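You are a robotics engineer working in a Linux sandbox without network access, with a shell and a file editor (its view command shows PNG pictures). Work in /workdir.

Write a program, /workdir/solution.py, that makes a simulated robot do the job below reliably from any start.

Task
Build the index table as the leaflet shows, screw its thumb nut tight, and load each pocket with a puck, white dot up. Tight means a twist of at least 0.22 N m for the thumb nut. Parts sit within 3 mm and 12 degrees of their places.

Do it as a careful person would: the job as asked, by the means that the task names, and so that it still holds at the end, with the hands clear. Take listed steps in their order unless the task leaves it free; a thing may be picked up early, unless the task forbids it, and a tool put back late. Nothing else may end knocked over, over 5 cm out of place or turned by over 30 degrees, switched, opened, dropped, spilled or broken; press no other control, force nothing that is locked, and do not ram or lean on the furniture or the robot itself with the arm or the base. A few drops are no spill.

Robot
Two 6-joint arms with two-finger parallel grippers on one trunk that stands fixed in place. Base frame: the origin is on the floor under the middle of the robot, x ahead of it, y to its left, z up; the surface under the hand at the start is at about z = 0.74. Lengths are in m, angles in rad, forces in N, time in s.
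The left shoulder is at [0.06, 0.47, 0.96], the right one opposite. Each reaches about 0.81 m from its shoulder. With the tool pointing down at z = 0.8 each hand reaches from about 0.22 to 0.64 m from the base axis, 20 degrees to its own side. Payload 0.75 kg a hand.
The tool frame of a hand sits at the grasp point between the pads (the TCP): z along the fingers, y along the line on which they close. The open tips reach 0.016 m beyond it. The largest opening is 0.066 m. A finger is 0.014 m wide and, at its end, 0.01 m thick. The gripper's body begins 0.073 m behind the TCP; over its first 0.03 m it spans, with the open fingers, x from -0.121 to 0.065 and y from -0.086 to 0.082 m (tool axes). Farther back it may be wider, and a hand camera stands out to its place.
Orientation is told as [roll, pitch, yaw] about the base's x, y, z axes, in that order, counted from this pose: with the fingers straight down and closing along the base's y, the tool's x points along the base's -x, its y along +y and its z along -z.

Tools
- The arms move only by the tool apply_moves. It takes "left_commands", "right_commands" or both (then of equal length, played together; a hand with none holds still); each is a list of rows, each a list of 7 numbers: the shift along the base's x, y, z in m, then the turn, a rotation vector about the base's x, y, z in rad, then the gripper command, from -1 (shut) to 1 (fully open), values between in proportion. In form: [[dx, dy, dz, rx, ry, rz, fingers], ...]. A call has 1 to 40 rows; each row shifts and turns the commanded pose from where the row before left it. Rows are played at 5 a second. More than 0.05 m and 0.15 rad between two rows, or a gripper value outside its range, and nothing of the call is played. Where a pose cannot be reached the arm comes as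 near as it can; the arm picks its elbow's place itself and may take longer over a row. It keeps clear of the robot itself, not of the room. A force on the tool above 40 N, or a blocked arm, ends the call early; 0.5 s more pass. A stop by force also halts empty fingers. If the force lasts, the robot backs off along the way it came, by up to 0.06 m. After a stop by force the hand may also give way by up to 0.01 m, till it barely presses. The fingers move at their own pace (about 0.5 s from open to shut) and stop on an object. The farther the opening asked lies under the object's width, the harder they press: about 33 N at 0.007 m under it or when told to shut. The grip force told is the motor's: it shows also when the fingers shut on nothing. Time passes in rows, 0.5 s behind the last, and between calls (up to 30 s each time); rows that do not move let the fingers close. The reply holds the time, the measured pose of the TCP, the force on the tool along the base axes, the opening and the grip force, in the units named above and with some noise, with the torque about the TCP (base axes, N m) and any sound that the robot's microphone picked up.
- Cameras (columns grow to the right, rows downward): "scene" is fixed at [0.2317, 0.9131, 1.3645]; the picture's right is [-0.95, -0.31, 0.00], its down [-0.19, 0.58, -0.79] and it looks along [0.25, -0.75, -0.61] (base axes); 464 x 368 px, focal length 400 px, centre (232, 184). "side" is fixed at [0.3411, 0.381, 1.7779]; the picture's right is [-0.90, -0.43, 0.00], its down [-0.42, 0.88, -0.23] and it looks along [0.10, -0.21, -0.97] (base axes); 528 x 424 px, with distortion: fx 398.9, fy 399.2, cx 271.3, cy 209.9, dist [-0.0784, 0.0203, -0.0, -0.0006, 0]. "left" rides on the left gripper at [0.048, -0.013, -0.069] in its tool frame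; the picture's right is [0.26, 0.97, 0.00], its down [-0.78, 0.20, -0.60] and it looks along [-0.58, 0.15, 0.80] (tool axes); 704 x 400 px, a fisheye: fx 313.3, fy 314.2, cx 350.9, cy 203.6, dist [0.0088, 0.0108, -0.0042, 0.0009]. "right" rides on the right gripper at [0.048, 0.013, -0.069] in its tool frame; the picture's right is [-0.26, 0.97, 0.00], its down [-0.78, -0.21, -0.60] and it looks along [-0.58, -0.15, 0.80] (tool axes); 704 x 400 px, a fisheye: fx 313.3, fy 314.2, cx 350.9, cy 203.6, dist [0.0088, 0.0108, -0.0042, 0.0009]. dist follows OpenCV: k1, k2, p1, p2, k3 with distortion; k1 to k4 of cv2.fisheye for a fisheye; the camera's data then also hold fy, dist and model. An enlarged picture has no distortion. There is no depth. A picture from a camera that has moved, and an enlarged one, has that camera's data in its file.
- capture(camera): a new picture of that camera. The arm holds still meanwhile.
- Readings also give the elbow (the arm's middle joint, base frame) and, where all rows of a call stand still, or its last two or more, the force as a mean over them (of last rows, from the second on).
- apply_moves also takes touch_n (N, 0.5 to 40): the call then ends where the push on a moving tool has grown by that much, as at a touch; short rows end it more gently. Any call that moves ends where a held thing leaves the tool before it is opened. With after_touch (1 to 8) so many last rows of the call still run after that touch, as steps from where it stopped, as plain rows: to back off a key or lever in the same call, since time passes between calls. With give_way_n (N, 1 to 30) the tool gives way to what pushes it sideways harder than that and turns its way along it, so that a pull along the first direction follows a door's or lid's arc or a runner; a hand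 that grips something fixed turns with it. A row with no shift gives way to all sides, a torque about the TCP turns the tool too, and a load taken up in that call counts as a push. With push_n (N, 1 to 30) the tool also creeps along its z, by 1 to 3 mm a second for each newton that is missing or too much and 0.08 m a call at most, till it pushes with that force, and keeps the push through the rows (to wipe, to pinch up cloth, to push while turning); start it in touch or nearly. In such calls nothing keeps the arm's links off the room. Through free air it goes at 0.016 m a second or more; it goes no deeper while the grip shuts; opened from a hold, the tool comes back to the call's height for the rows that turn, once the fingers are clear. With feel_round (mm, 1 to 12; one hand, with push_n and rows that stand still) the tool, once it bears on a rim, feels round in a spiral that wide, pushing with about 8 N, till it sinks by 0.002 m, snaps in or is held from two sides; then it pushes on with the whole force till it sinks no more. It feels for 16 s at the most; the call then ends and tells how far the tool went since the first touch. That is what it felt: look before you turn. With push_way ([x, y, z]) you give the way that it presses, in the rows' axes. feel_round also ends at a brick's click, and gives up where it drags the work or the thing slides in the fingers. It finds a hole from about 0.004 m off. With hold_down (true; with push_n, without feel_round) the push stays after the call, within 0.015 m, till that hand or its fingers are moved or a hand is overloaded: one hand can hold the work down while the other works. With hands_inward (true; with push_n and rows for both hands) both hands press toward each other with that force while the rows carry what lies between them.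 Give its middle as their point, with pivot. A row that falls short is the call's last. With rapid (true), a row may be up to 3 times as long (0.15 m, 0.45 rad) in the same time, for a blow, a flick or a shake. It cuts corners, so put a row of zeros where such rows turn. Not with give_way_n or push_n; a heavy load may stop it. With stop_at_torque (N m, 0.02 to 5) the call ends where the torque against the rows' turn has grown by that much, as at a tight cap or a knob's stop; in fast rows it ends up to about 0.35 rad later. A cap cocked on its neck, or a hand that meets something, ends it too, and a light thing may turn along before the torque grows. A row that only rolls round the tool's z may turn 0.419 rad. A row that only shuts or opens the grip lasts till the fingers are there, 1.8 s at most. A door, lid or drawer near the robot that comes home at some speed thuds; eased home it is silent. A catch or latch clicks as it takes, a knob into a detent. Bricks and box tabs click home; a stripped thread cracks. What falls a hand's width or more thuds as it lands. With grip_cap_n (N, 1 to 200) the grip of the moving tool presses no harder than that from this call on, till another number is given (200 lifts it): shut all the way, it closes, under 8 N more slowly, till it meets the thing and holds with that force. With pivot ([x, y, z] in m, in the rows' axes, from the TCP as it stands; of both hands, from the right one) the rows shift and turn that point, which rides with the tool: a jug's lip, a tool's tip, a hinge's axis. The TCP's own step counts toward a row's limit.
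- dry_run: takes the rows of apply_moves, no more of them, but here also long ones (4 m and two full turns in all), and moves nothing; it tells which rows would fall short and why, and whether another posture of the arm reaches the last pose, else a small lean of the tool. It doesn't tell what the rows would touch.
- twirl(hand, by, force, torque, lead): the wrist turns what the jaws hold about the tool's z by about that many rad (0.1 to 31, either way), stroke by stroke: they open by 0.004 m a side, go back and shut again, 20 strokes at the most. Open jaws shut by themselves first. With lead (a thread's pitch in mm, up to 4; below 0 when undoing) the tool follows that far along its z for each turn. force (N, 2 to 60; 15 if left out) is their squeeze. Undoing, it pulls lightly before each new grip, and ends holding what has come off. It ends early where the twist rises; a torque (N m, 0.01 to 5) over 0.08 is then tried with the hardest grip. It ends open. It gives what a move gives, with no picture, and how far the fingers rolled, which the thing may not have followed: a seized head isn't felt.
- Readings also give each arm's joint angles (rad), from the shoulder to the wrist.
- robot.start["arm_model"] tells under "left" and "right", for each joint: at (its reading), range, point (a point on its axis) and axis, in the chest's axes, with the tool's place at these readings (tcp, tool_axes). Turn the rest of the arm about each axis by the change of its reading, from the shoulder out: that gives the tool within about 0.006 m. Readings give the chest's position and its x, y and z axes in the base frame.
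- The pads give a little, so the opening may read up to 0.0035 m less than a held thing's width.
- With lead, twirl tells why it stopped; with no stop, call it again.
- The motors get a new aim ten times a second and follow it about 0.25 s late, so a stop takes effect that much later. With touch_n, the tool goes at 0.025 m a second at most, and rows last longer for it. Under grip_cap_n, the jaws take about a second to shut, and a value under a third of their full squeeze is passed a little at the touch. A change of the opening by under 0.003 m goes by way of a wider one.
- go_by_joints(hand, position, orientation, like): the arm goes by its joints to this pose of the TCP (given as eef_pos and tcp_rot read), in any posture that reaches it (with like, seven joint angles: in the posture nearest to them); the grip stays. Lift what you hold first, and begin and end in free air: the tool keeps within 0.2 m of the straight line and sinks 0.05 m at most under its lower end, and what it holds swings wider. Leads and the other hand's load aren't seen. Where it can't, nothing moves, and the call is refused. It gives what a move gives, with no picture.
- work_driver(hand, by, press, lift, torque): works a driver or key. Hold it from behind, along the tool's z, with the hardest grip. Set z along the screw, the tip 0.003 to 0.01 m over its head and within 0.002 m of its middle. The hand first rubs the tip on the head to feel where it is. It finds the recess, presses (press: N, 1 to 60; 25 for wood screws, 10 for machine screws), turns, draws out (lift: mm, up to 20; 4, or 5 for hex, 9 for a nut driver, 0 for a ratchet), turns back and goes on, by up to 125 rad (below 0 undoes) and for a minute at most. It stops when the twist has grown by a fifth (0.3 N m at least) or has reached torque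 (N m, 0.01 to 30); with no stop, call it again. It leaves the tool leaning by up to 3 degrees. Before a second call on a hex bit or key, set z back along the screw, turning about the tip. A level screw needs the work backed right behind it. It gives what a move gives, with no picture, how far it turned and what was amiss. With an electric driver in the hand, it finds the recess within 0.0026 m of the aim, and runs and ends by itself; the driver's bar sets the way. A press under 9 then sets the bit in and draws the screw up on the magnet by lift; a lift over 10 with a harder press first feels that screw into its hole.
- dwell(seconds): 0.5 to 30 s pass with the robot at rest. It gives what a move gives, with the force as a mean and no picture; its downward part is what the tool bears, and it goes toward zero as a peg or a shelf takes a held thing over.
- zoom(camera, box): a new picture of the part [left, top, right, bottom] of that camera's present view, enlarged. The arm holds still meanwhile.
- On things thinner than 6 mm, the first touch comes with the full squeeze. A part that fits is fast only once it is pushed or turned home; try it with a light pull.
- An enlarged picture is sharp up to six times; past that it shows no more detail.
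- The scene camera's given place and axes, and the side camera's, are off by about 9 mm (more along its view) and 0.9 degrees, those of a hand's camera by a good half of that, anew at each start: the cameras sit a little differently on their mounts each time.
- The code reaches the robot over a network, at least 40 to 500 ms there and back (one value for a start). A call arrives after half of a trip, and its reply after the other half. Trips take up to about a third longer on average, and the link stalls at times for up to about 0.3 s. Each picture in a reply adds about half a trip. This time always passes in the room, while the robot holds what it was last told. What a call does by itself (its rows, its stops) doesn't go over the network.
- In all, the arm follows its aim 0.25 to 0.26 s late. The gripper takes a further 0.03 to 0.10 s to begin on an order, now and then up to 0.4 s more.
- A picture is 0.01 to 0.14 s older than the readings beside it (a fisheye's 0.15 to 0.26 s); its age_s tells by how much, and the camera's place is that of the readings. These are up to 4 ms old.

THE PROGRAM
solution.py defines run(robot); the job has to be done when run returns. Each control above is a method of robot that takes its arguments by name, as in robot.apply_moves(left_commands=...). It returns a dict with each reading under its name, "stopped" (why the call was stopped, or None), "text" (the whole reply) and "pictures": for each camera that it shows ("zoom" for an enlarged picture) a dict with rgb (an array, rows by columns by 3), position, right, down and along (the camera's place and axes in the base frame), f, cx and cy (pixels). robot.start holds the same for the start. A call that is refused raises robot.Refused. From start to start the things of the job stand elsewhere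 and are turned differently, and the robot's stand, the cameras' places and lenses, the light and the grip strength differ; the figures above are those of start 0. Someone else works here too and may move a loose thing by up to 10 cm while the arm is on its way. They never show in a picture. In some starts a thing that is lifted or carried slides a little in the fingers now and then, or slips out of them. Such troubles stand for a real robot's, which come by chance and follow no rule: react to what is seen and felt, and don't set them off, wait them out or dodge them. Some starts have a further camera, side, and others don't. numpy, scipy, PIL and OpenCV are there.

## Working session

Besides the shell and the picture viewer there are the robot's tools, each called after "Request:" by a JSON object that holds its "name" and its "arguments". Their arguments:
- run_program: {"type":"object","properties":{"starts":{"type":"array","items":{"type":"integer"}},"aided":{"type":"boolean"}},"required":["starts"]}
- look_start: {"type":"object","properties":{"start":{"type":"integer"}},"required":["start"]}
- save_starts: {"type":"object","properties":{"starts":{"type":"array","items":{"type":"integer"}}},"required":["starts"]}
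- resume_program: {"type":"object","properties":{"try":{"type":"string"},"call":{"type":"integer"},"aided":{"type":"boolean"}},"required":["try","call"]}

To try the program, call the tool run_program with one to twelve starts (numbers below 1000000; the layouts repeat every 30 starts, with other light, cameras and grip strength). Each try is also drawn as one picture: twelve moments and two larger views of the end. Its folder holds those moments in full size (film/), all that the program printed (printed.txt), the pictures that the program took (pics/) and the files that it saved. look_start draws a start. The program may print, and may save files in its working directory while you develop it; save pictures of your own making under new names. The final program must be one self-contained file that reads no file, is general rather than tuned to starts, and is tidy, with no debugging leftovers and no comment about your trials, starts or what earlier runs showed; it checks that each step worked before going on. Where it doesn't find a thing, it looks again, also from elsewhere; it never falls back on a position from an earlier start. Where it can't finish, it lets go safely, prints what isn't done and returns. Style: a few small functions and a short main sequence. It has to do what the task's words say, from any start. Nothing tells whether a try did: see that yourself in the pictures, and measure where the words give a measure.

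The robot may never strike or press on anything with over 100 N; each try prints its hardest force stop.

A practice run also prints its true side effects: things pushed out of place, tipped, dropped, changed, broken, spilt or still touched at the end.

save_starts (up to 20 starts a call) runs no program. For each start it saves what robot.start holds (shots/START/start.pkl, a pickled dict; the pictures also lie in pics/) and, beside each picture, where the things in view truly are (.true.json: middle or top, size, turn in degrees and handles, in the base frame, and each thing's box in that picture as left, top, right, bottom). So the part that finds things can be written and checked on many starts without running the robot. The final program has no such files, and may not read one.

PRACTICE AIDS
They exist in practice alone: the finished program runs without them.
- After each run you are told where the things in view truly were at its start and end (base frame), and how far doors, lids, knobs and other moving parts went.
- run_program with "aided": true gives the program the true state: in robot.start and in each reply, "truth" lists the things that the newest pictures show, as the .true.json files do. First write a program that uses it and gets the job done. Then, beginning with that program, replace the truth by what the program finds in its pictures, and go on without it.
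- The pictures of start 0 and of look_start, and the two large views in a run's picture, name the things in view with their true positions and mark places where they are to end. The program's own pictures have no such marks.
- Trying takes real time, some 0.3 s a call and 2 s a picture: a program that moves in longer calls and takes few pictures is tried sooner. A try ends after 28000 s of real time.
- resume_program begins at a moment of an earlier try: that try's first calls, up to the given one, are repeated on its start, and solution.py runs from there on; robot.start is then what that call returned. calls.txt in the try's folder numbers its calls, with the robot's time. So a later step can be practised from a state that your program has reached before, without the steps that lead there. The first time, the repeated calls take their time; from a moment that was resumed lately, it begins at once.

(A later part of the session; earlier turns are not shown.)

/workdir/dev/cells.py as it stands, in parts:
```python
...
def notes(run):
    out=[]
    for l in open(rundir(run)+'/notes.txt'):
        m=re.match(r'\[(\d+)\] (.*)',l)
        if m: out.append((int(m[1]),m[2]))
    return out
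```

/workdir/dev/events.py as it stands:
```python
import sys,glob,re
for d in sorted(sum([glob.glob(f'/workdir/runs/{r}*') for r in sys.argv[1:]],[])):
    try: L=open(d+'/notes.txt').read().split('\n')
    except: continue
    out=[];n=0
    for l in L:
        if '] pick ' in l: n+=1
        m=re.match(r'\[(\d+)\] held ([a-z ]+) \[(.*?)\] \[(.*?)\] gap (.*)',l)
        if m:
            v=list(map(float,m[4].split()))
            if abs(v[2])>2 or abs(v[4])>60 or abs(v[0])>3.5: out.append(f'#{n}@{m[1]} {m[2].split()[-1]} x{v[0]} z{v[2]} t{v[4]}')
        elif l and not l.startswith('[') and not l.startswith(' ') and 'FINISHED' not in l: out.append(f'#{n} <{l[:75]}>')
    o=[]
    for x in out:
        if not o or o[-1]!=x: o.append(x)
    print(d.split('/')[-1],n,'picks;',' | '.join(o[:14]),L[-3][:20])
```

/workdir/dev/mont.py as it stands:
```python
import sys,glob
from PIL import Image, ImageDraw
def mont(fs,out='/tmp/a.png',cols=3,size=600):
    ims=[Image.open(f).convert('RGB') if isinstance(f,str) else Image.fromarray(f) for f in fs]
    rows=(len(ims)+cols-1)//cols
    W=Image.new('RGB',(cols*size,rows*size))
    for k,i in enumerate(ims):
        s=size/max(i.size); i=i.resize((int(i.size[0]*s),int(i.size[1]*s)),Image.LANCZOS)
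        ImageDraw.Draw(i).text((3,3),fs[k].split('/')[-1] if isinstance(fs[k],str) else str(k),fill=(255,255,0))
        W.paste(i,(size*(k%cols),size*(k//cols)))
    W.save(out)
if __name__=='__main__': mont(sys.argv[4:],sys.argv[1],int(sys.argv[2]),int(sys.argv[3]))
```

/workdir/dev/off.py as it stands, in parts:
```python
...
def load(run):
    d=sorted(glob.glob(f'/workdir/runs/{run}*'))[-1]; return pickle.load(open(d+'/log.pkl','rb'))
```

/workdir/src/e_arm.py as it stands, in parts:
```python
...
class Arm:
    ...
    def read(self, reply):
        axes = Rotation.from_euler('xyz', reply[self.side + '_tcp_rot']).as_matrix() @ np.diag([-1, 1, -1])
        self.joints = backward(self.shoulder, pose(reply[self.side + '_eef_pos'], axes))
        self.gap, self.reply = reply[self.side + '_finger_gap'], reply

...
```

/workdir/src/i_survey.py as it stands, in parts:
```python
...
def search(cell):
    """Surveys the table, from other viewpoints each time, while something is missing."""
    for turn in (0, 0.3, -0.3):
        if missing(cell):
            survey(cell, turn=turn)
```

Request:
{"name": "run_program", "arguments": {"starts": [40,42,43,45,46,47,48,60,71,74,79,95]}}

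```text
start 40: the program ran to its end; ended at 1162 s after 631 calls; force stops 0; side effects: none; picture: runs/034_start40/film.png
truly, at the start (base frame, m): ball bearing middle [0.515, 0.035, 0.745], turned 169.0 degrees; spindle middle [0.463, -0.205, 0.803], turned -88.0 degrees; geneva cross middle [0.317, 0.088, 0.751], turned 47.0 degrees; drive crank middle [0.321, -0.079, 0.753], turned 75.0 degrees; spacer sleeve middle [0.332, 0.261, 0.748], turned -17.0 degrees; index disc middle [0.473, 0.488, 0.754], turned -94.0 degrees; clamp washer middle [0.584, -0.035, 0.744], turned -55.0 degrees; work puck middle [0.273, 0.313, 0.749], turned 94.0 degrees; work puck middle [0.462, 0.28, 0.749], turned -82.0 degrees; work puck middle [0.442, 0.358, 0.749], turned -159.0 degrees; work puck middle [0.571, 0.286, 0.749], turned -122.0 degrees; thumb nut middle [0.269, 0.184, 0.75], turned 149.0 degrees; peg board middle [0.461, -0.138, 0.754], turned -88.0 degrees
truly, at the end (base frame, m): ball bearing middle [0.455, 0.165, 0.775], turned 179.0 degrees; geneva cross middle [0.455, 0.165, 0.796], turned 44.0 degrees; drive crank middle [0.455, 0.106, 0.793], turned -85.0 degrees; spacer sleeve middle [0.455, 0.165, 0.815], turned -22.0 degrees; index disc middle [0.455, 0.165, 0.837], turned -143.0 degrees; clamp washer middle [0.454, 0.165, 0.855], turned -27.0 degrees; work puck middle [0.4, 0.171, 0.837], turned 106.0 degrees; work puck middle [0.51, 0.157, 0.837], turned -134.0 degrees; work puck middle [0.462, 0.22, 0.837], turned 131.0 degrees; work puck middle [0.446, 0.11, 0.837], turned -40.0 degrees; thumb nut middle [0.455, 0.165, 0.869], turned -3.0 degrees

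start 42: the program ran to its end; ended at 1319 s after 688 calls; force stops 0; side effects: none; picture: runs/034_start42/film.png
truly, at the start (base frame, m): ball bearing middle [0.603, 0.079, 0.745], turned -76.0 degrees; spindle middle [0.497, -0.113, 0.803], turned -96.0 degrees; geneva cross middle [0.376, 0.016, 0.751], turned -175.0 degrees; drive crank middle [0.376, -0.087, 0.753], turned -133.0 degrees; spacer sleeve middle [0.292, -0.082, 0.748], turned 157.0 degrees; index disc middle [0.384, 0.542, 0.754], turned 5.0 degrees; clamp washer middle [0.356, -0.19, 0.744], turned 17.0 degrees; work puck middle [0.27, 0.203, 0.749], turned 163.0 degrees; work puck middle [0.324, 0.41, 0.749], turned 17.0 degrees; work puck middle [0.349, 0.135, 0.749], turned 79.0 degrees; work puck middle [0.455, 0.389, 0.749], turned 74.0 degrees; thumb nut middle [0.604, -0.043, 0.75], turned -167.0 degrees; peg board middle [0.505, -0.045, 0.754], turned -96.0 degrees
truly, at the end (base frame, m): ball bearing middle [0.455, 0.215, 0.775], turned -169.0 degrees; spindle middle [0.455, 0.215, 0.812], turned -50.0 degrees; geneva cross middle [0.455, 0.215, 0.796], turned -137.0 degrees; drive crank middle [0.455, 0.156, 0.793], turned -89.0 degrees; spacer sleeve middle [0.455, 0.215, 0.815], turned -169.0 degrees; index disc middle [0.455, 0.215, 0.837], turned -54.0 degrees; clamp washer middle [0.455, 0.214, 0.855], turned 68.0 degrees; work puck middle [0.447, 0.16, 0.837], turned 122.0 degrees; work puck middle [0.4, 0.223, 0.837], turned -3.0 degrees; work puck middle [0.509, 0.206, 0.837], turned 57.0 degrees; work puck middle [0.465, 0.269, 0.837], turned 61.0 degrees; thumb nut middle [0.455, 0.215, 0.869], turned 49.0 degrees

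start 43: the program ran to its end; ended at 1327 s after 722 calls; force stops 0; side effects: none; picture: runs/034_start43/film.png
truly, at the start (base frame, m): ball bearing middle [0.277, 0.062, 0.745], turned 55.0 degrees; spindle middle [0.548, -0.15, 0.803], turned -91.0 degrees; geneva cross middle [0.407, 0.0, 0.751], turned 114.0 degrees; drive crank middle [0.369, -0.162, 0.753], turned -52.0 degrees; spacer sleeve middle [0.286, -0.139, 0.748], turned -114.0 degrees; index disc middle [0.432, 0.433, 0.754], turned -64.0 degrees; clamp washer middle [0.388, 0.144, 0.756], turned 112.0 degrees; work puck middle [0.355, 0.24, 0.749], turned -146.0 degrees; work puck middle [0.263, 0.229, 0.749], turned 149.0 degrees; work puck middle [0.278, 0.503, 0.749], turned -162.0 degrees; work puck middle [0.297, -0.007, 0.749], turned 143.0 degrees; thumb nut middle [0.57, 0.086, 0.75], turned -80.0 degrees; peg board middle [0.55, -0.082, 0.754], turned -91.0 degrees; leaflet middle [0.758, 0.237, 0.873], turned -99.0 degrees
truly, at the end (base frame, m): ball bearing middle [0.455, 0.165, 0.775], turned 45.0 degrees; spindle middle [0.455, 0.165, 0.812], turned -48.0 degrees; geneva cross middle [0.455, 0.165, 0.796], turned 135.0 degrees; drive crank middle [0.456, 0.106, 0.793], turned -86.0 degrees; spacer sleeve middle [0.455, 0.166, 0.815], turned 104.0 degrees; index disc middle [0.455, 0.165, 0.837], turned -141.0 degrees; clamp washer middle [0.454, 0.165, 0.855], turned 64.0 degrees; work puck middle [0.509, 0.159, 0.837], turned 112.0 degrees; work puck middle [0.399, 0.172, 0.837], turned 110.0 degrees; work puck middle [0.461, 0.22, 0.837], turned 108.0 degrees; work puck middle [0.448, 0.111, 0.837], turned 144.0 degrees; thumb nut middle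 [0.455, 0.165, 0.869], turned -13.0 degrees

start 45: the program ran to its end; ended at 1845 s after 812 calls; force stops 0; side effects: ix puck2 on the floor; picture: runs/034_start45/film.png
truly, at the start (base frame, m): ball bearing middle [0.289, 0.117, 0.745], turned 145.0 degrees; spindle middle [0.629, -0.205, 0.803], turned -92.0 degrees; geneva cross middle [0.411, -0.046, 0.751], turned -143.0 degrees; drive crank middle [0.416, -0.262, 0.753], turned -11.0 degrees; spacer sleeve middle [0.322, -0.152, 0.748], turned -157.0 degrees; index disc middle [0.551, 0.434, 0.754], turned -87.0 degrees; clamp washer middle [0.287, -0.141, 0.744], turned 62.0 degrees; work puck middle [0.438, 0.219, 0.749], turned 62.0 degrees; work puck middle [0.374, 0.431, 0.749], turned 118.0 degrees; work puck middle [0.289, 0.445, 0.749], turned -118.0 degrees; work puck middle [0.621, 0.151, 0.749], turned 122.0 degrees; thumb nut middle [0.314, 0.282, 0.75], turned 97.0 degrees; peg board middle [0.631, -0.137, 0.754], turned -92.0 degrees
truly, at the end (base frame, m): ball bearing middle [0.505, 0.115, 0.775], turned 134.0 degrees; spindle middle [0.505, 0.115, 0.812], turned -136.0 degrees; geneva cross middle [0.505, 0.115, 0.796], turned -133.0 degrees; drive crank middle [0.505, 0.056, 0.793], turned -88.0 degrees; spacer sleeve middle [0.505, 0.115, 0.815], turned -78.0 degrees; index disc middle [0.505, 0.115, 0.837], turned -140.0 degrees; clamp washer middle [0.505, 0.115, 0.855], turned 84.0 degrees; work puck middle [0.509, 0.17, 0.837], turned 74.0 degrees; work puck middle [0.466, 0.311, 0.749], turned 173.0 degrees; work puck middle [0.177, 0.481, 0.009], turned -104.0 degrees; work puck middle [0.561, 0.112, 0.837], turned -59.0 degrees; thumb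 nut middle [0.505, 0.115, 0.869], turned -104.0 degrees

start 46: the program ran to its end; ended at 1481 s after 770 calls; force stops 0; side effects: none; picture: runs/034_start46/film.png
truly, at the start (base frame, m): ball bearing middle [0.616, -0.067, 0.745], turned 129.0 degrees; spindle middle [0.53, -0.284, 0.803], turned -91.0 degrees; geneva cross middle [0.428, -0.1, 0.751], turned 115.0 degrees; drive crank middle [0.643, -0.258, 0.753], turned -83.0 degrees; spacer sleeve middle [0.305, -0.112, 0.748], turned -50.0 degrees; index disc middle [0.548, 0.331, 0.754], turned 176.0 degrees; clamp washer middle [0.336, 0.006, 0.744], turned 150.0 degrees; work puck middle [0.386, 0.073, 0.749], turned 127.0 degrees; work puck middle [0.491, 0.189, 0.749], turned -105.0 degrees; work puck middle [0.264, 0.079, 0.749], turned -109.0 degrees; work puck middle [0.456, -0.234, 0.749], turned -168.0 degrees; thumb nut middle [0.357, -0.241, 0.75], turned 167.0 degrees; peg board middle [0.531, -0.216, 0.754], turned -91.0 degrees
truly, at the end (base frame, m): ball bearing middle [0.505, 0.065, 0.775], turned 146.0 degrees; spindle middle [0.505, 0.065, 0.812], turned -46.0 degrees; geneva cross middle [0.505, 0.065, 0.796], turned 137.0 degrees; drive crank middle [0.505, 0.006, 0.793], turned -90.0 degrees; spacer sleeve middle [0.505, 0.065, 0.815], turned -21.0 degrees; index disc middle [0.505, 0.065, 0.837], turned -49.0 degrees; clamp washer middle [0.505, 0.065, 0.855], turned 135.0 degrees; work puck middle [0.502, 0.01, 0.837], turned 147.0 degrees; work puck middle [0.45, 0.068, 0.837], turned -75.0 degrees; work puck middle [0.508, 0.12, 0.837], turned -120.0 degrees; work puck middle [0.561, 0.061, 0.837], turned -83.0 degrees; thumb nut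 middle [0.505, 0.065, 0.869], turned -79.0 degrees

start 47: the program ran to its end; ended at 1461 s after 703 calls; force stops 0; side effects: none; picture: runs/034_start47/film.png
truly, at the start (base frame, m): ball bearing middle [0.365, -0.04, 0.745], turned 45.0 degrees; spindle middle [0.517, -0.325, 0.803], turned -89.0 degrees; geneva cross middle [0.398, -0.265, 0.751], turned 18.0 degrees; drive crank middle [0.604, -0.207, 0.753], turned -88.0 degrees; spacer sleeve middle [0.371, 0.094, 0.748], turned -37.0 degrees; index disc middle [0.509, 0.219, 0.754], turned -1.0 degrees; clamp washer middle [0.604, -0.079, 0.744], turned 151.0 degrees; work puck middle [0.266, 0.09, 0.749], turned 129.0 degrees; work puck middle [0.297, -0.216, 0.749], turned -164.0 degrees; work puck middle [0.335, 0.201, 0.749], turned -56.0 degrees; work puck middle [0.272, -0.002, 0.749], turned 159.0 degrees; thumb nut middle [0.341, -0.121, 0.75], turned 161.0 degrees; peg board middle [0.516, -0.257, 0.754], turned -89.0 degrees
truly, at the end (base frame, m): ball bearing middle [0.455, 0.015, 0.775], turned -24.0 degrees; spindle middle [0.455, 0.015, 0.812], turned -46.0 degrees; geneva cross middle [0.455, 0.015, 0.796], turned 48.0 degrees; drive crank middle [0.455, -0.044, 0.793], turned -89.0 degrees; spacer sleeve middle [0.455, 0.015, 0.815], turned -78.0 degrees; index disc middle [0.455, 0.015, 0.837], turned -49.0 degrees; clamp washer middle [0.455, 0.016, 0.855], turned 134.0 degrees; work puck middle [0.45, -0.04, 0.837], turned 99.0 degrees; work puck middle [0.4, 0.019, 0.837], turned 177.0 degrees; work puck middle [0.458, 0.07, 0.837], turned -84.0 degrees; work puck middle [0.51, 0.011, 0.837], turned -121.0 degrees; thumb nut middle [0.455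, 0.015, 0.869], turned -152.0 degrees; ring binder middle [0.675, 0.57, 0.899], turned -90.0 degrees

start 48: the program ran to its end; ended at 1448 s after 649 calls; force stops 0; side effects: none; picture: runs/034_start48/film.png
truly, at the start (base frame, m): ball bearing middle [0.537, -0.296, 0.745], turned -15.0 degrees; spindle middle [0.591, -0.216, 0.803], turned -80.0 degrees; geneva cross middle [0.3, 0.022, 0.751], turned 89.0 degrees; drive crank middle [0.448, -0.198, 0.753], turned 31.0 degrees; spacer sleeve middle [0.271, -0.156, 0.748], turned 38.0 degrees; index disc middle [0.49, 0.333, 0.754], turned 124.0 degrees; clamp washer middle [0.285, -0.209, 0.744], turned 151.0 degrees; work puck middle [0.329, 0.261, 0.749], turned -134.0 degrees; work puck middle [0.416, 0.542, 0.749], turned 47.0 degrees; work puck middle [0.296, 0.334, 0.749], turned -126.0 degrees; work puck middle [0.315, 0.126, 0.749], turned 50.0 degrees; thumb nut middle [0.376, -0.063, 0.75], turned 33.0 degrees; peg board middle [0.579, -0.149, 0.754], turned -80.0 degrees
truly, at the end (base frame, m): ball bearing middle [0.455, 0.115, 0.775], turned 32.0 degrees; spindle middle [0.455, 0.115, 0.812], turned -49.0 degrees; geneva cross middle [0.455, 0.115, 0.796], turned 135.0 degrees; drive crank middle [0.456, 0.056, 0.793], turned -87.0 degrees; spacer sleeve middle [0.455, 0.115, 0.815], turned 55.0 degrees; index disc middle [0.455, 0.115, 0.837], turned 128.0 degrees; clamp washer middle [0.455, 0.115, 0.855], turned -148.0 degrees; work puck middle [0.509, 0.108, 0.837], turned -137.0 degrees; work puck middle [0.399, 0.121, 0.837], turned 17.0 degrees; work puck middle [0.448, 0.06, 0.837], turned -156.0 degrees; work puck middle [0.462, 0.17, 0.837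], turned 8.0 degrees; thumb nut middle [0.455, 0.115, 0.869], turned -1.0 degrees

start 60: the program ran to its end; ended at 1376 s after 646 calls; force stops 0; side effects: none; picture: runs/034_start60/film.png
truly, at the start (base frame, m): ball bearing middle [0.63, 0.207, 0.757], turned 118.0 degrees; spindle middle [0.649, -0.161, 0.803], turned -74.0 degrees; geneva cross middle [0.483, 0.003, 0.751], turned -152.0 degrees; drive crank middle [0.382, -0.15, 0.753], turned -48.0 degrees; spacer sleeve middle [0.388, -0.03, 0.748], turned -159.0 degrees; index disc middle [0.568, 0.432, 0.754], turned -8.0 degrees; clamp washer middle [0.512, -0.097, 0.744], turned -175.0 degrees; work puck middle [0.395, 0.541, 0.749], turned -167.0 degrees; work puck middle [0.423, 0.407, 0.749], turned -80.0 degrees; work puck middle [0.357, 0.261, 0.749], turned 29.0 degrees; work puck middle [0.39, 0.115, 0.749], turned -15.0 degrees; thumb nut middle [0.46, 0.138, 0.75], turned -76.0 degrees
truly, at the end (base frame, m): ball bearing middle [0.555, 0.215, 0.775], turned 96.0 degrees; spindle middle [0.555, 0.215, 0.812], turned 43.0 degrees; geneva cross middle [0.555, 0.215, 0.796], turned -133.0 degrees; drive crank middle [0.555, 0.156, 0.793], turned -88.0 degrees; spacer sleeve middle [0.555, 0.215, 0.815], turned -132.0 degrees; index disc middle [0.555, 0.215, 0.837], turned -50.0 degrees; clamp washer middle [0.555, 0.215, 0.855], turned -140.0 degrees; work puck middle [0.498, 0.22, 0.837], turned 153.0 degrees; work puck middle [0.561, 0.271, 0.837], turned -140.0 degrees; work puck middle [0.55, 0.16, 0.837], turned -11.0 degrees; work puck middle [0.61, 0.21, 0.837], turned 29.0 degrees; thumb nut middle [0.555, 0.215, 0.869], turned -29.0 degrees

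start 71: the program ran to its end; ended at 1428 s after 696 calls; force stops 0; side effects: none; picture: runs/034_start71/film.png
truly, at the start (base frame, m): ball bearing middle [0.491, 0.111, 0.757], turned -55.0 degrees; spindle middle [0.495, -0.07, 0.803], turned -92.0 degrees; geneva cross middle [0.397, 0.032, 0.751], turned -84.0 degrees; drive crank middle [0.6, 0.087, 0.753], turned -91.0 degrees; spacer sleeve middle [0.245, -0.095, 0.748], turned 106.0 degrees; index disc middle [0.501, 0.549, 0.754], turned -163.0 degrees; clamp washer middle [0.565, -0.082, 0.744], turned -167.0 degrees; work puck middle [0.488, 0.374, 0.749], turned 145.0 degrees; work puck middle [0.609, 0.26, 0.749], turned 30.0 degrees; work puck middle [0.32, 0.166, 0.749], turned 25.0 degrees; work puck middle [0.307, 0.255, 0.749], turned -4.0 degrees; thumb nut middle [0.368, -0.068, 0.75], turned 116.0 degrees; peg board middle [0.497, -0.003, 0.754], turned -92.0 degrees; leaflet middle [0.777, 0.19, 0.873], turned -91.0 degrees
truly, at the end (base frame, m): ball bearing middle [0.455, 0.215, 0.775], turned -58.0 degrees; spindle middle [0.455, 0.215, 0.812], turned -139.0 degrees; geneva cross middle [0.455, 0.215, 0.796], turned -45.0 degrees; drive crank middle [0.455, 0.156, 0.793], turned -86.0 degrees; spacer sleeve middle [0.455, 0.216, 0.815], turned 36.0 degrees; index disc middle [0.455, 0.215, 0.837], turned 128.0 degrees; clamp washer middle [0.455, 0.215, 0.855], turned -113.0 degrees; work puck middle [0.462, 0.27, 0.837], turned 129.0 degrees; work puck middle [0.512, 0.208, 0.837], turned -85.0 degrees; work puck middle [0.447, 0.161, 0.837], turned 69.0 degrees; work puck middle [0.4, 0.222, 0.837], turned -13.0 degrees; thumb nut middle [0.455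, 0.215, 0.869], turned -130.0 degrees

start 74: the program ran to its end; ended at 1289 s after 651 calls; force stops 0; side effects: none; picture: runs/034_start74/film.png
truly, at the start (base frame, m): ball bearing middle [0.408, 0.183, 0.745], turned -149.0 degrees; spindle middle [0.631, -0.06, 0.803], turned -93.0 degrees; geneva cross middle [0.466, -0.042, 0.751], turned -90.0 degrees; drive crank middle [0.658, -0.155, 0.753], turned -74.0 degrees; spacer sleeve middle [0.503, 0.091, 0.748], turned -15.0 degrees; index disc middle [0.547, 0.477, 0.754], turned -62.0 degrees; clamp washer middle [0.581, -0.081, 0.748], turned -35.0 degrees; work puck middle [0.362, 0.471, 0.749], turned 178.0 degrees; work puck middle [0.352, 0.406, 0.749], turned -8.0 degrees; work puck middle [0.627, 0.22, 0.749], turned -73.0 degrees; work puck middle [0.325, 0.194, 0.749], turned -89.0 degrees; thumb nut middle [0.328, 0.128, 0.75], turned 61.0 degrees
truly, at the end (base frame, m): ball bearing middle [0.505, 0.215, 0.775], turned 148.0 degrees; spindle middle [0.505, 0.215, 0.812], turned 132.0 degrees; geneva cross middle [0.505, 0.215, 0.796], turned -44.0 degrees; drive crank middle [0.505, 0.156, 0.793], turned -88.0 degrees; spacer sleeve middle [0.505, 0.215, 0.815], turned -137.0 degrees; index disc middle [0.505, 0.215, 0.837], turned -141.0 degrees; clamp washer middle [0.505, 0.215, 0.855], turned 37.0 degrees; work puck middle [0.449, 0.22, 0.837], turned 148.0 degrees; work puck middle [0.499, 0.161, 0.837], turned -60.0 degrees; work puck middle [0.512, 0.27, 0.837], turned -84.0 degrees; work puck middle [0.56, 0.209, 0.837], turned -86.0 degrees; thumb nut middle [0.505, 0.215, 0.869], turned -140.0 degrees

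start 79: the program ran to its end; ended at 1291 s after 634 calls; force stops 0; side effects: none; picture: runs/034_start79/film.png
truly, at the start (base frame, m): ball bearing middle [0.488, 0.018, 0.757], turned -178.0 degrees; spindle middle [0.469, -0.199, 0.803], turned -116.0 degrees; geneva cross middle [0.31, -0.077, 0.751], turned 98.0 degrees; drive crank middle [0.371, -0.195, 0.753], turned -94.0 degrees; spacer sleeve middle [0.328, 0.065, 0.748], turned -132.0 degrees; index disc middle [0.522, 0.304, 0.754], turned 175.0 degrees; clamp washer middle [0.624, -0.159, 0.744], turned 146.0 degrees; work puck middle [0.406, 0.152, 0.749], turned -68.0 degrees; work puck middle [0.35, 0.35, 0.749], turned -125.0 degrees; work puck middle [0.317, 0.43, 0.749], turned 39.0 degrees; work puck middle [0.393, 0.033, 0.749], turned -148.0 degrees; thumb nut middle [0.549, -0.315, 0.75], turned -78.0 degrees; peg board middle [0.499, -0.138, 0.754], turned -116.0 degrees
truly, at the end (base frame, m): ball bearing middle [0.505, 0.115, 0.775], turned -169.0 degrees; spindle middle [0.505, 0.115, 0.812], turned -50.0 degrees; geneva cross middle [0.505, 0.115, 0.796], turned 134.0 degrees; drive crank middle [0.505, 0.056, 0.793], turned -86.0 degrees; spacer sleeve middle [0.505, 0.116, 0.815], turned -116.0 degrees; index disc middle [0.505, 0.115, 0.837], turned 127.0 degrees; clamp washer middle [0.505, 0.116, 0.855], turned -165.0 degrees; work puck middle [0.512, 0.169, 0.837], turned -101.0 degrees; work puck middle [0.497, 0.061, 0.837], turned 176.0 degrees; work puck middle [0.449, 0.122, 0.837], turned 19.0 degrees; work puck middle [0.561, 0.107, 0.837], turned 169.0 degrees; thumb nut middle [0.505, 0.115, 0.869], turned 143.0 degrees

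start 95: the program ran to its end; ended at 2166 s after 1036 calls; force stops 0; side effects: none; picture: runs/034_start95/film.png
truly, at the start (base frame, m): ball bearing middle [0.527, -0.076, 0.745], turned 35.0 degrees; spindle middle [0.47, -0.272, 0.803], turned -125.0 degrees; geneva cross middle [0.626, 0.013, 0.752], turned 118.0 degrees; drive crank middle [0.368, 0.095, 0.753], turned 15.0 degrees; spacer sleeve middle [0.327, -0.236, 0.748], turned 5.0 degrees; index disc middle [0.559, 0.23, 0.754], turned 1.0 degrees; clamp washer middle [0.334, -0.24, 0.76], turned -82.0 degrees; work puck middle [0.404, 0.425, 0.749], turned 122.0 degrees; work puck middle [0.424, 0.311, 0.749], turned 138.0 degrees; work puck middle [0.35, 0.202, 0.749], turned -63.0 degrees; work puck middle [0.323, -0.042, 0.749], turned 0.0 degrees; thumb nut middle [0.311, -0.106, 0.75], turned -87.0 degrees; peg board middle [0.509, -0.216, 0.754], turned -125.0 degrees
truly, at the end (base frame, m): ball bearing middle [0.505, 0.065, 0.775], turned 44.0 degrees; spindle middle [0.505, 0.065, 0.812], turned 43.0 degrees; geneva cross middle [0.505, 0.065, 0.796], turned 137.0 degrees; drive crank middle [0.505, 0.006, 0.793], turned -89.0 degrees; spacer sleeve middle [0.505, 0.065, 0.815], turned 36.0 degrees; index disc middle [0.505, 0.065, 0.837], turned -50.0 degrees; clamp washer middle [0.505, 0.065, 0.855], turned -37.0 degrees; work puck middle [0.448, 0.069, 0.837], turned 101.0 degrees; work puck middle [0.501, 0.01, 0.837], turned 87.0 degrees; work puck middle [0.51, 0.121, 0.837], turned -94.0 degrees; work puck middle [0.559, 0.061, 0.837], turned -78.0 degrees; thumb nut middle [0.505, 0.065, 0.869], turned 2.0 degrees
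```

```bash
cd /workdir; python3 dev/events.py 034; grep -n "checkpoint thumb" runs/034_start45/notes.txt; sed -n '/checkpoint thumb/,$p' runs/034_start45/notes.txt | cut -c1-200 | head -150
```

```text
034_start40 14 picks;  FINISHED True
034_start42 17 picks; #0 <the ball bearing is no longer where it was> | #1 <the ball bearing is not seen where it was put> FINISHED True
034_start43 16 picks; #3 <the spindle is no longer where it was> | #4@201 spindle x-0.6 z3.2 t-38.4 | #4 <the spindle is not seen where it was put> FINISHED True
034_start45 16 picks; #3 <the spindle does not come up with the hand> | #7 <the spacer sleeve is no longer where it was> | #15 <the left arm ended its move early: stopped in row 15 (left hand): the held > | #16@581 puck x0.1 z-5.3 t-1.6 | #16 <the left arm ended its move early: stopped in row 7 (left hand): the held t> | #16 <NOT DONE no work puck was found ['work puck', 'work puck']> FINISHED False
034_start46 16 picks; #6 <the left arm ended its move early: stopped in row 9 (left hand): the held t> FINISHED True
034_start47 15 picks; #4@202 cross x-1.9 z0.4 t120.8 | #4 <the geneva cross does not go down> | #11 <the work puck was not gripped> FINISHED True
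034_start48 16 picks;  FINISHED True
034_start60 17 picks; #4@174 crank x-0.4 z-6.1 t3.4 | #5 <the drive crank was not gripped> FINISHED True
034_start71 18 picks; #1 <the left arm ended its move early: stopped in row 7 (left hand): the held t> | #3 <the drive crank is no longer where it was> | #7@277 sleeve x-0.1 z-0.9 t-76.4 | #7@281 sleeve x-1.1 z0.6 t70.4 | #9 <the right arm ended its move early: stopped in row 7 (right hand): the held> | #15 <the left arm ended its move early: stopped in row 7 (left hand): the held t> FINISHED True
034_start74 18 picks; #3 <the left arm ended its move early: stopped in row 18 (left hand): the held > FINISHED True
034_start79 16 picks; #15@590 puck x-0.2 z-4.0 t-12.4 FINISHED True
034_start95 20 picks; #3 <the ball bearing does not go down> | #4@387 bearing x0.6 z-0.3 t-67.9 | #12@627 disc x0.1 z-3.5 t-5.1 | #14@691 nut x-0.3 z-4.7 t1.0 | #17@931 puck x-3.0 z1.7 t94.9 | #17 <the work puck has turned in the hand> | #17@935 puck x2.3 z-3.1 t-69.1 FINISHED True
179:[483] == checkpoint thumb nut real 1393 s cpu 149 s sim 1072 s
[483] == checkpoint thumb nut real 1393 s cpu 149 s sim 1072 s
[485] measure index disc 0.77 [-0.0 0.5 0.8 1.9 2.0 -100.3]
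[485] plan work puck left cost 1.53 1.53 lean 0.3 [0.5073 0.1748 0.8270]
[488] measure work puck 0.75 [-0.4 -0.7 -0.0 3.1 5.9 -0.4]
[491] pick work puck [-0.4 -0.5 -0.3 -4.1 0.6 1.5]
[493] lifted 0.032 -1.5
[494] held work puck [0.78 0.78 0.78 0.78] [0.5 -0.0 -0.1 -6.0 -3.0 -0.0] gap 0.0357
[497] held work puck [0.82 0.82 0.82 0.82] [-0.4 -0.0 0.3 -4.8 4.7 0.0] gap 0.0357
[497]   lined up [0.3 -0.3 0.0 -8.7 -5.6 0.9] -0.9
[498]   dip 0.0065 [-1.9 1.4 -4.5 14.3 12.8 -0.6] [-2.90 0.90 -0.60]
[499]   sink 1.5 [-0.2 0.5 -0.7 3.3 1.6 6.8] [-1.80 0.80 2.00]
[503] measure work puck 0.68 [-1.0 -1.0 0.8 0.2 14.5 1.1]
[503] == checkpoint work puck real 1424 s cpu 154 s sim 1108 s
[506] measure index disc 0.73 [-0.2 0.1 1.4 1.4 3.4 8.4]
[506] plan work puck left cost 1.04 1.04 lean 0.15 [0.5575 0.1148 0.8270]
[509] measure work puck 0.74 [0.1 -0.1 -0.1 1.1 -4.6 0.0]
[511] pick work puck [0.4 0.2 0.2 0.8 -0.9 -2.4]
[513] lifted 0.0303 -2.1
[514] held work puck [0.71 0.71 0.71 0.71] [0.5 0.1 -0.3 2.2 2.6 -0.0] gap 0.0363
[518] held work puck [0.78 0.78 0.78 0.78] [-0.1 0.1 0.4 2.4 4.5 -0.0] gap 0.0363
[528]   lined up [-1.3 2.0 0.0 9.8 1.9 0.0] 0.1
[529]   dip 0.0065 [-0.7 1.8 0.4 6.9 5.8 0.9] [-1.10 0.60 0.20]
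[530]   dip 0.0095 [-0.3 1.6 -7.5 9.4 8.4 0.3] [8.00 -6.40 0.10]
[531]   sink 1.5 [0.4 0.3 -0.3 0.3 -2.0 -1.8] [-5.00 5.20 -0.30]
[536] measure work puck 0.87 [2.0 0.8 0.8 -0.5 -5.3 0.0]
[536] == checkpoint work puck real 1474 s cpu 160 s sim 1171 s
[539] measure index disc 0.69 [0.0 -0.1 1.6 1.9 3.7 12.7]
[539] plan work puck left cost 0.85 0.85 lean 0.1 [0.4982 0.0637 0.8270]
[542] measure work puck 0.76 [2.4 -1.2 0.5 -10.3 4.2 0.7]
[544] pick work puck [-0.2 -0.4 0.2 6.6 -0.1 -1.6]
[546] lifted 0.0326 -2.9
[547] held work puck [0.80 0.79 0.79 0.80] [-1.0 0.2 -0.4 2.4 7.1 0.0] gap 0.0361
[548] !! stopped in row 15 (left hand): the held thing left the tool; the commanded pose is now the measured one None ['heard: thud']
the left arm ended its move early: stopped in row 15 (left hand): the held thing left the tool; the commanded pose is now the measured one
[554] inspect thumb nut 0.51 [0.4507 0.3063 0.7600] 0.0
[555] inspect work puck 0 [0.2338 0.4853 0.7400] 0.0
[556] inspect work puck 0.28 [0.5681 0.1806 0.7590] 0.0
[559] inspect thumb nut 0.48 [0.4561 0.3121 0.7516] 0.0
[560] inspect spacer sleeve 0.32 [0.2288 0.1270 0.7502] 0.01
[561] inspect work puck 0.29 [0.5770 0.1569 0.7497] 0.0
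[563] inspect thumb nut 0.55 [0.4598 0.3146 0.7517] 0.0
[565] inspect thumb nut 0.16 [0.2325 0.1354 0.7518] 0.0
[567] inspect work puck 0 [0.5713 0.1628 0.7400] 0.0
[569] inspect spacer sleeve 0.02 [0.4394 0.0723 0.7504] 0.0
[571] inspect spacer sleeve 0.13 [0.2349 0.5024 0.7547] 0.0
[571] plan work puck left cost 0.97 0.97 lean 0.15 [0.4982 0.0637 0.8270]
[574] measure work puck 0.77 [2.7 0.8 -0.5 -10.4 0.8 0.1]
[578] pick work puck [0.8 -0.4 0.2 -0.5 -3.9 0.2]
[580] lifted 0.0348 -1.8
[581] held work puck [0.77 0.77 0.77 0.77] [0.1 0.2 -5.3 7.2 -1.6 0.0] gap 0.036
[582] !! stopped in row 7 (left hand): the held thing left the tool; the commanded pose is now the measured one None ['heard: thud']
the left arm ended its move early: stopped in row 7 (left hand): the held thing left the tool; the commanded pose is now the measured one
[583] !! None None ['heard: thud, thud']
[587] measure work puck 0 [0.0 0.0 -4.0 0.0 0.0 0.0]
[590] measure work puck 0 [0.0 0.0 -4.0 0.0 0.0 0.0]
[593] inspect thumb nut 0.52 [0.4495 0.3140 0.7596] 0.0
[594] inspect thumb nut 0.29 [0.2347 0.3422 0.7578] 0.0
[597] inspect thumb nut 0.51 [0.4538 0.3237 0.7605] 0.0
[598] inspect thumb nut 0.02 [0.4526 0.2058 0.8225] 0.0
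[599] inspect work puck 0.34 [0.5681 0.0876 0.7522] 0.01
[602] inspect thumb nut 0.54 [0.4600 0.3145 0.7520] 0.01
[604] inspect spacer sleeve 0.2 [0.5946 0.0872 0.7389] 0.0
[606] inspect spacer sleeve 0.11 [0.2354 0.3518 0.7548] 0.0
[609] inspect work puck 0.01 [0.4441 0.2278 0.8311] 0.0
[612] inspect thumb nut 0.54 [0.4583 0.3120 0.7518] 0.0
[613] inspect thumb nut 0.48 [0.5749 -0.1050 0.7433] 0.73
[614] inspect work puck 0 [0.2398 0.5888 0.7400] 0.0
[617] inspect thumb nut 0.06 [0.7454 0.6105 0.7394] 0.0
[620] inspect thumb nut 0.54 [0.4465 0.3050 0.7595] 0.01
[621] inspect spacer sleeve 0.19 [0.2345 0.4717 0.7409] 0.0
[622] inspect thumb nut 0.18 [0.5181 0.0032 0.8266] 0.0
[626] inspect work puck 0.15 [0.6461 -0.0348 0.7427] 0.0
[627] inspect thumb nut 0.05 [0.5845 0.1781 0.7337] 0.0
[628] inspect thumb nut 0.18 [0.6561 0.5958 0.7412] 0.0
[632] inspect thumb nut 0.12 [0.5914 0.6276 0.7387] 0.0
[633] inspect work puck 0.03 [0.5296 0.2152 0.7414] 0.0
[634] inspect thumb nut 0.13 [0.7359 0.6132 0.7393] 0.0
[638] inspect work puck 0.24 [0.5085 0.0051 0.8344] 0.0
[639] inspect work puck 0.23 [0.5084 0.0048 0.8345] 0.0
[640] inspect work puck 0.04 [0.5056 0.0243 0.7343] 0.0
[643] inspect work puck 0.04 [0.5067 0.0239 0.7436] 0.0
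[644] inspect thumb nut 0.17 [0.2392 -0.4723 0.7539] 0.0
[645] inspect spacer sleeve 0.16 [0.2420 -0.2331 0.7403] 0.0
[650] inspect thumb nut 0.4 [0.5894 0.0524 0.7375] 0.0
[651] inspect spacer sleeve 0.23 [0.2418 -0.1202 0.7393] 0.0
[656] inspect thumb nut 0.55 [0.4595 0.3145 0.7519] 0.0
[659] inspect spacer sleeve 0.13 [0.6162 -0.0742 0.7520] 0.0
[661] inspect thumb nut 0.19 [0.5802 0.0584 0.7494] 0.0
[663] inspect work puck 0.13 [0.5118 -0.0025 0.8260] 0.0
[665] inspect spacer sleeve 0.16 [0.2399 -0.1156 0.7417] 0.0
[667] inspect work puck 0.08 [0.4967 -0.0108 0.8376] 0.0
[670] inspect spacer sleeve 0.12 [0.2340 0.4792 0.7568] 0.0
[673] inspect spacer sleeve 0.2 [0.2449 -0.4771 0.7404] 0.0
[676] inspect spacer sleeve 0.11 [0.2426 0.1498 0.7393] 0.0
[677] inspect thumb nut 0.19 [0.5180 0.0131 0.8241] 0.0
[678] inspect work puck 0.03 [0.5294 0.0209 0.7599] 0.0
[681] inspect spacer sleeve 0.22 [0.2441 -0.2317 0.7397] 0.0
[684] inspect spacer sleeve 0.15 [0.2449 -0.4858 0.7394] 0.0
[685] inspect work puck 0.08 [0.5432 0.0054 0.7537] 0.0
[686] inspect spacer sleeve 0.12 [0.2418 -0.3838 0.7554] 0.0
[689] inspect work puck 0.07 [0.5045 0.0073 0.7582] 0.0
[690] inspect spacer sleeve 0.34 [0.4900 0.0521 0.7396] 0.0
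[691] inspect work puck 0.09 [0.5690 0.0203 0.7358] 0.0
[695] inspect thumb nut 0.53 [0.4635 0.3117 0.7473] 0.0
[696] inspect spacer sleeve 0.1 [0.2376 0.4373 0.7403] 0.0
[697] inspect thumb nut 0.1 [0.7730 0.6017 0.7418] 0.0
[700] inspect spacer sleeve 0.18 [0.2396 -0.1830 0.7543] 0.0
[701] inspect spacer sleeve 0.19 [0.2394 -0.0500 0.7410] 0.0
[702] inspect thumb nut 0.14 [0.2339 -0.0057 0.7547] 0.0
[706] inspect thumb nut 0.44 [0.4612 0.3162 0.7618] 0.01
[707] inspect spacer sleeve 0.0 [0.5854 0.6230 0.7545] 0.0
[708] inspect thumb nut 0.11 [0.7341 0.6099 0.7390] 0.0
[712] inspect spacer sleeve 0.53 [0.4409 0.2533 0.8219] 0.0
[713] inspect work puck 0.0 [0.4990 0.0164 0.8491] 0.0
[714] inspect work puck 0.62 [0.5575 0.1158 0.8278] 0.01
[718] inspect spacer sleeve 0.12 [0.2496 0.4710 0.7394] 0.0
[719] inspect work puck 0 [0.6073 0.6143 0.7400] 0.0
[721] inspect spacer sleeve 0.3 [0.5468 0.1215 0.8480] 0.26
[724] inspect thumb nut 0.54 [0.4603 0.3128 0.7516] 0.01
[727] inspect work puck 0.0 [0.4290 0.2255 0.8319] 0.0
[729] inspect work puck 0 [0.4903 0.0503 0.7400] 0.0
[732] inspect thumb nut 0.16 [0.2385 -0.2363 0.7380] 0.0
[734] inspect spacer sleeve 0.16 [0.2331 -0.0622 0.7391] 0.0
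[736] inspect thumb nut 0.13 [0.5184 0.0056 0.8441] 0.0
[738] inspect spacer sleeve 0.18 [0.2420 -0.1816 0.7401] 0.0
[742] inspect spacer sleeve 0.3 [0.4533 0.0147 0.8342] 0.0
[743] inspect thumb nut 0.14 [0.2499 -0.5259 0.7539] 0.0
[744] inspect spacer sleeve 0.08 [0.2483 -0.2920 0.7391] 0.0
[750] inspect spacer sleeve 0.36 [0.5955 0.0640 0.7311] 0.0
[751] inspect work puck 0.08 [0.5636 0.0149 0.7543] 0.0
[754] inspect thumb nut 0.11 [0.2552 -0.4175 0.7394] 0.0
[758] inspect thumb nut 0.54 [0.4578 0.3162 0.7606] 0.01
[759] inspect spacer sleeve 0.13 [0.2485 -0.1341 0.7387] 0.0
[760] inspect spacer sleeve 0.26 [0.2467 0.1477 0.7410] 0.0
[763] inspect thumb nut 0.13 [0.5701 0.0246 0.8408] 0.0
[764] inspect spacer sleeve 0.17 [0.5751 0.0143 0.8305] 0.0
[765] inspect work puck 0.26 [0.5991 0.0762 0.7502] 0.0
[768] inspect thumb nut 0.4 [0.4483 0.3135 0.7420] 0.0
[769] inspect thumb nut 0.03 [0.3850 0.1659 0.8238] 0.0
[770] inspect spacer sleeve 0.41 [0.6141 -0.0454 0.7496] 0.0
[773] inspect thumb nut 0.44 [0.4013 0.0542 0.8296] 0.5
[774] inspect thumb nut 0.44 [0.4961 0.0636 0.7244] 0.01
[775] inspect thumb nut 0.14 [0.5276 0.0339 0.7353] 0.0
[779] inspect spacer sleeve 0.35 [0.6039 0.0604 0.8183] 0.24
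[780] inspect spacer sleeve 0.07 [0.6028 0.1132 0.7545] 0.0
[781] inspect work puck 0.03 [0.5685 0.1970 0.7552] 0.0
[785] inspect spacer sleeve 0.26 [0.4682 0.3221 0.7409] 0.0
[786] inspect work puck 0 [0.2413 0.6533 0.7400] 0.0
[787] inspect spacer sleeve 0.15 [0.5744 0.2005 0.7481] 0.0
[790] inspect thumb nut 0.03 [0.4313 0.1940 0.8319] 0.0
```

View /workdir/runs/034_start45/film.png

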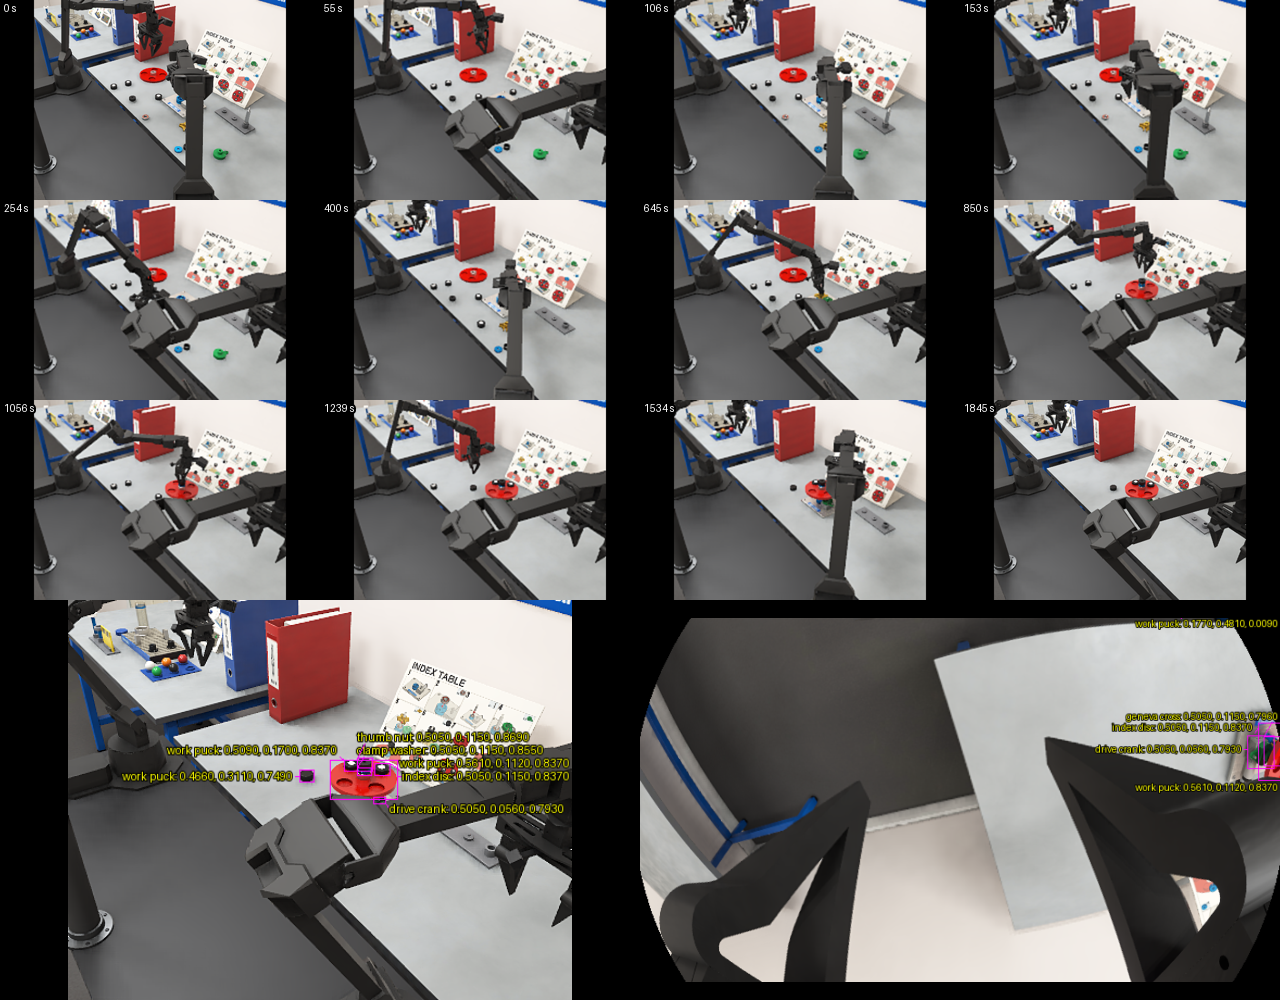

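```bash
cd /workdir; cat > dev/drops.py <<'E'
exec(open('/workdir/dev/off.py').read())
import re
for d in sorted(glob.glob('/workdir/runs/0[2-9]*')):
    try: L=open(d+'/notes.txt').read().split('\n'); R=pickle.load(open(d+'/replies.pkl','rb'))
    except Exception as e: continue
    R={r[0]:r for r in R}
    for i,l in enumerate(L):
        if '!!' in l and 'left the tool' in l:
            c=int(re.match(r'\[(\d+)\]',l)[1]); side='left' if 'left hand' in l else 'right'
            held=[x for x in L[:i] if '] held ' in x or '] plan ' in x][-1]
            r=R[c][2]; nxt=[x for x in L[i+1:i+60] if ('inspect' in x or 'measure' in x or 'spindle' in x)]
            name=re.search(r'(held|plan) ([a-z ]+?) (\[|left|right)',held)[2]
            good=[x for x in nxt if name in x and float((re.search(r' (0\.?\d*) \[',x) or [0,0])[1])>0.55][:1]
            print(d.split('/')[-1],c,name,side,np.round(r[side+'_eef_pos'],3).tolist(),'rot',np.round(r[side+'_tcp_rot'],2).tolist(),'|',held[-60:],'|',good)
E
python3 dev/drops.py
```

```text
027_start18 127 ball bearing right [0.54, -0.291, 0.792] rot [0.05, -0.06, 0.12] | earing right cost 0.02 2.41 lean 0.0 [0.2908 -0.0835 0.7400] | ['[133] inspect ball bearing 0.78 [0.5250 -0.2939 0.7390] 0.0']
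027_start19 108 spindle right [0.471, -0.146, 0.926] rot [0.0, -0.8, -0.31] | .80 0.80 0.80 0.80] [-0.4 -0.3 0.1 -1.0 8.6 -0.0] gap 0.0114 | ['[211] plan spindle right cost 4.76 4.76 lean 0.85 [0.5061 0.1187 0.7570]']
027_start35 328 geneva cross left [0.615, 0.03, 0.853] rot [-0.03, -0.68, -0.53] | 0.39 0.78 0.78 0.78] [5.0 0.3 -0.5 5.7 -242.9 8.1] gap 0.024 | ['[334] inspect geneva cross 0.87 [0.6205 0.0277 0.7409] 0.02']
027_start35 526 geneva cross left [0.62, 0.046, 0.846] rot [-0.11, -0.83, -0.94] | 0.81 0.81 0.81 0.81] [1.9 0.5 0.0 14.0 -83.6 9.5] gap 0.0239 | ['[532] inspect geneva cross 0.87 [0.6184 0.0268 0.7402] 0.02']
031_start19 108 spindle right [0.471, -0.147, 0.926] rot [-0.01, -0.8, -0.3] |  [0.78 0.77 0.77 0.78] [-0.2 0.3 0.2 5.8 7.3 0.0] gap 0.0114 | ['[120] spindle 0.76 [0.6372 -0.2616 0.7490] 1.66']
033_start36 169 ball bearing left [0.593, 0.292, 0.795] rot [0.0, -0.02, 3.08] |  bearing left cost 0.44 0.44 lean 0.0 [0.4570 0.3142 0.7700] | ['[175] measure ball bearing 0.76 [1.3 -8.6 -0.4 -9.2 -16.1 -0.8]']
033_start41 95 ball bearing left [0.494, 0.11, 0.804] rot [0.05, 0.06, -1.25] |  bearing left cost 0.18 0.18 lean 0.0 [0.4578 0.2116 0.7700] | ['[101] measure ball bearing 0.74 [-4.9 -0.8 -0.3 224.9 1.9 -5.8]']
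033_start41 117 ball bearing left [0.466, 0.18, 0.865] rot [0.03, 0.05, -1.7] | .74 0.74 0.74 0.74] [1.0 0.3 1.1 -11.6 -5.6 -0.0] gap 0.0338 | ['[123] inspect ball bearing 0.77 [0.4940 0.1164 0.7495] 0.0']
034_start45 548 work puck left [0.455, 0.18, 0.934] rot [-0.08, -0.12, -0.74] | [0.80 0.79 0.79 0.80] [-1.0 0.2 -0.4 2.4 7.1 0.0] gap 0.0361 | ['[574] measure work puck 0.77 [2.7 0.8 -0.5 -10.4 0.8 0.1]']
034_start45 582 work puck left [0.294, 0.437, 0.935] rot [-0.07, 0.13, -0.13] |  [0.77 0.77 0.77 0.77] [0.1 0.2 -5.3 7.2 -1.6 0.0] gap 0.036 | []
034_start46 298 index disc left [0.544, 0.3, 0.935] rot [-0.01, -0.17, -0.17] | 0.88 0.88 0.88 0.88] [0.4 0.1 -0.9 -4.6 1.9 -0.7] gap 0.0343 | ['[305] inspect index disc 0.93 [0.5478 0.3290 0.7419] 0.0']Traceback (most recent call last):
  File "/workdir/dev/drops.py", line 10, in <module>
    held=[x for x in L[:i] if '] held ' in x or '] plan ' in x][-1]
         ~~~~~~~~~~~~~~~~~~~~~~~~~~~~~~~~~~~~~~~~~~~~~~~~~~~~~~^^^^
IndexError: list index out of range
```

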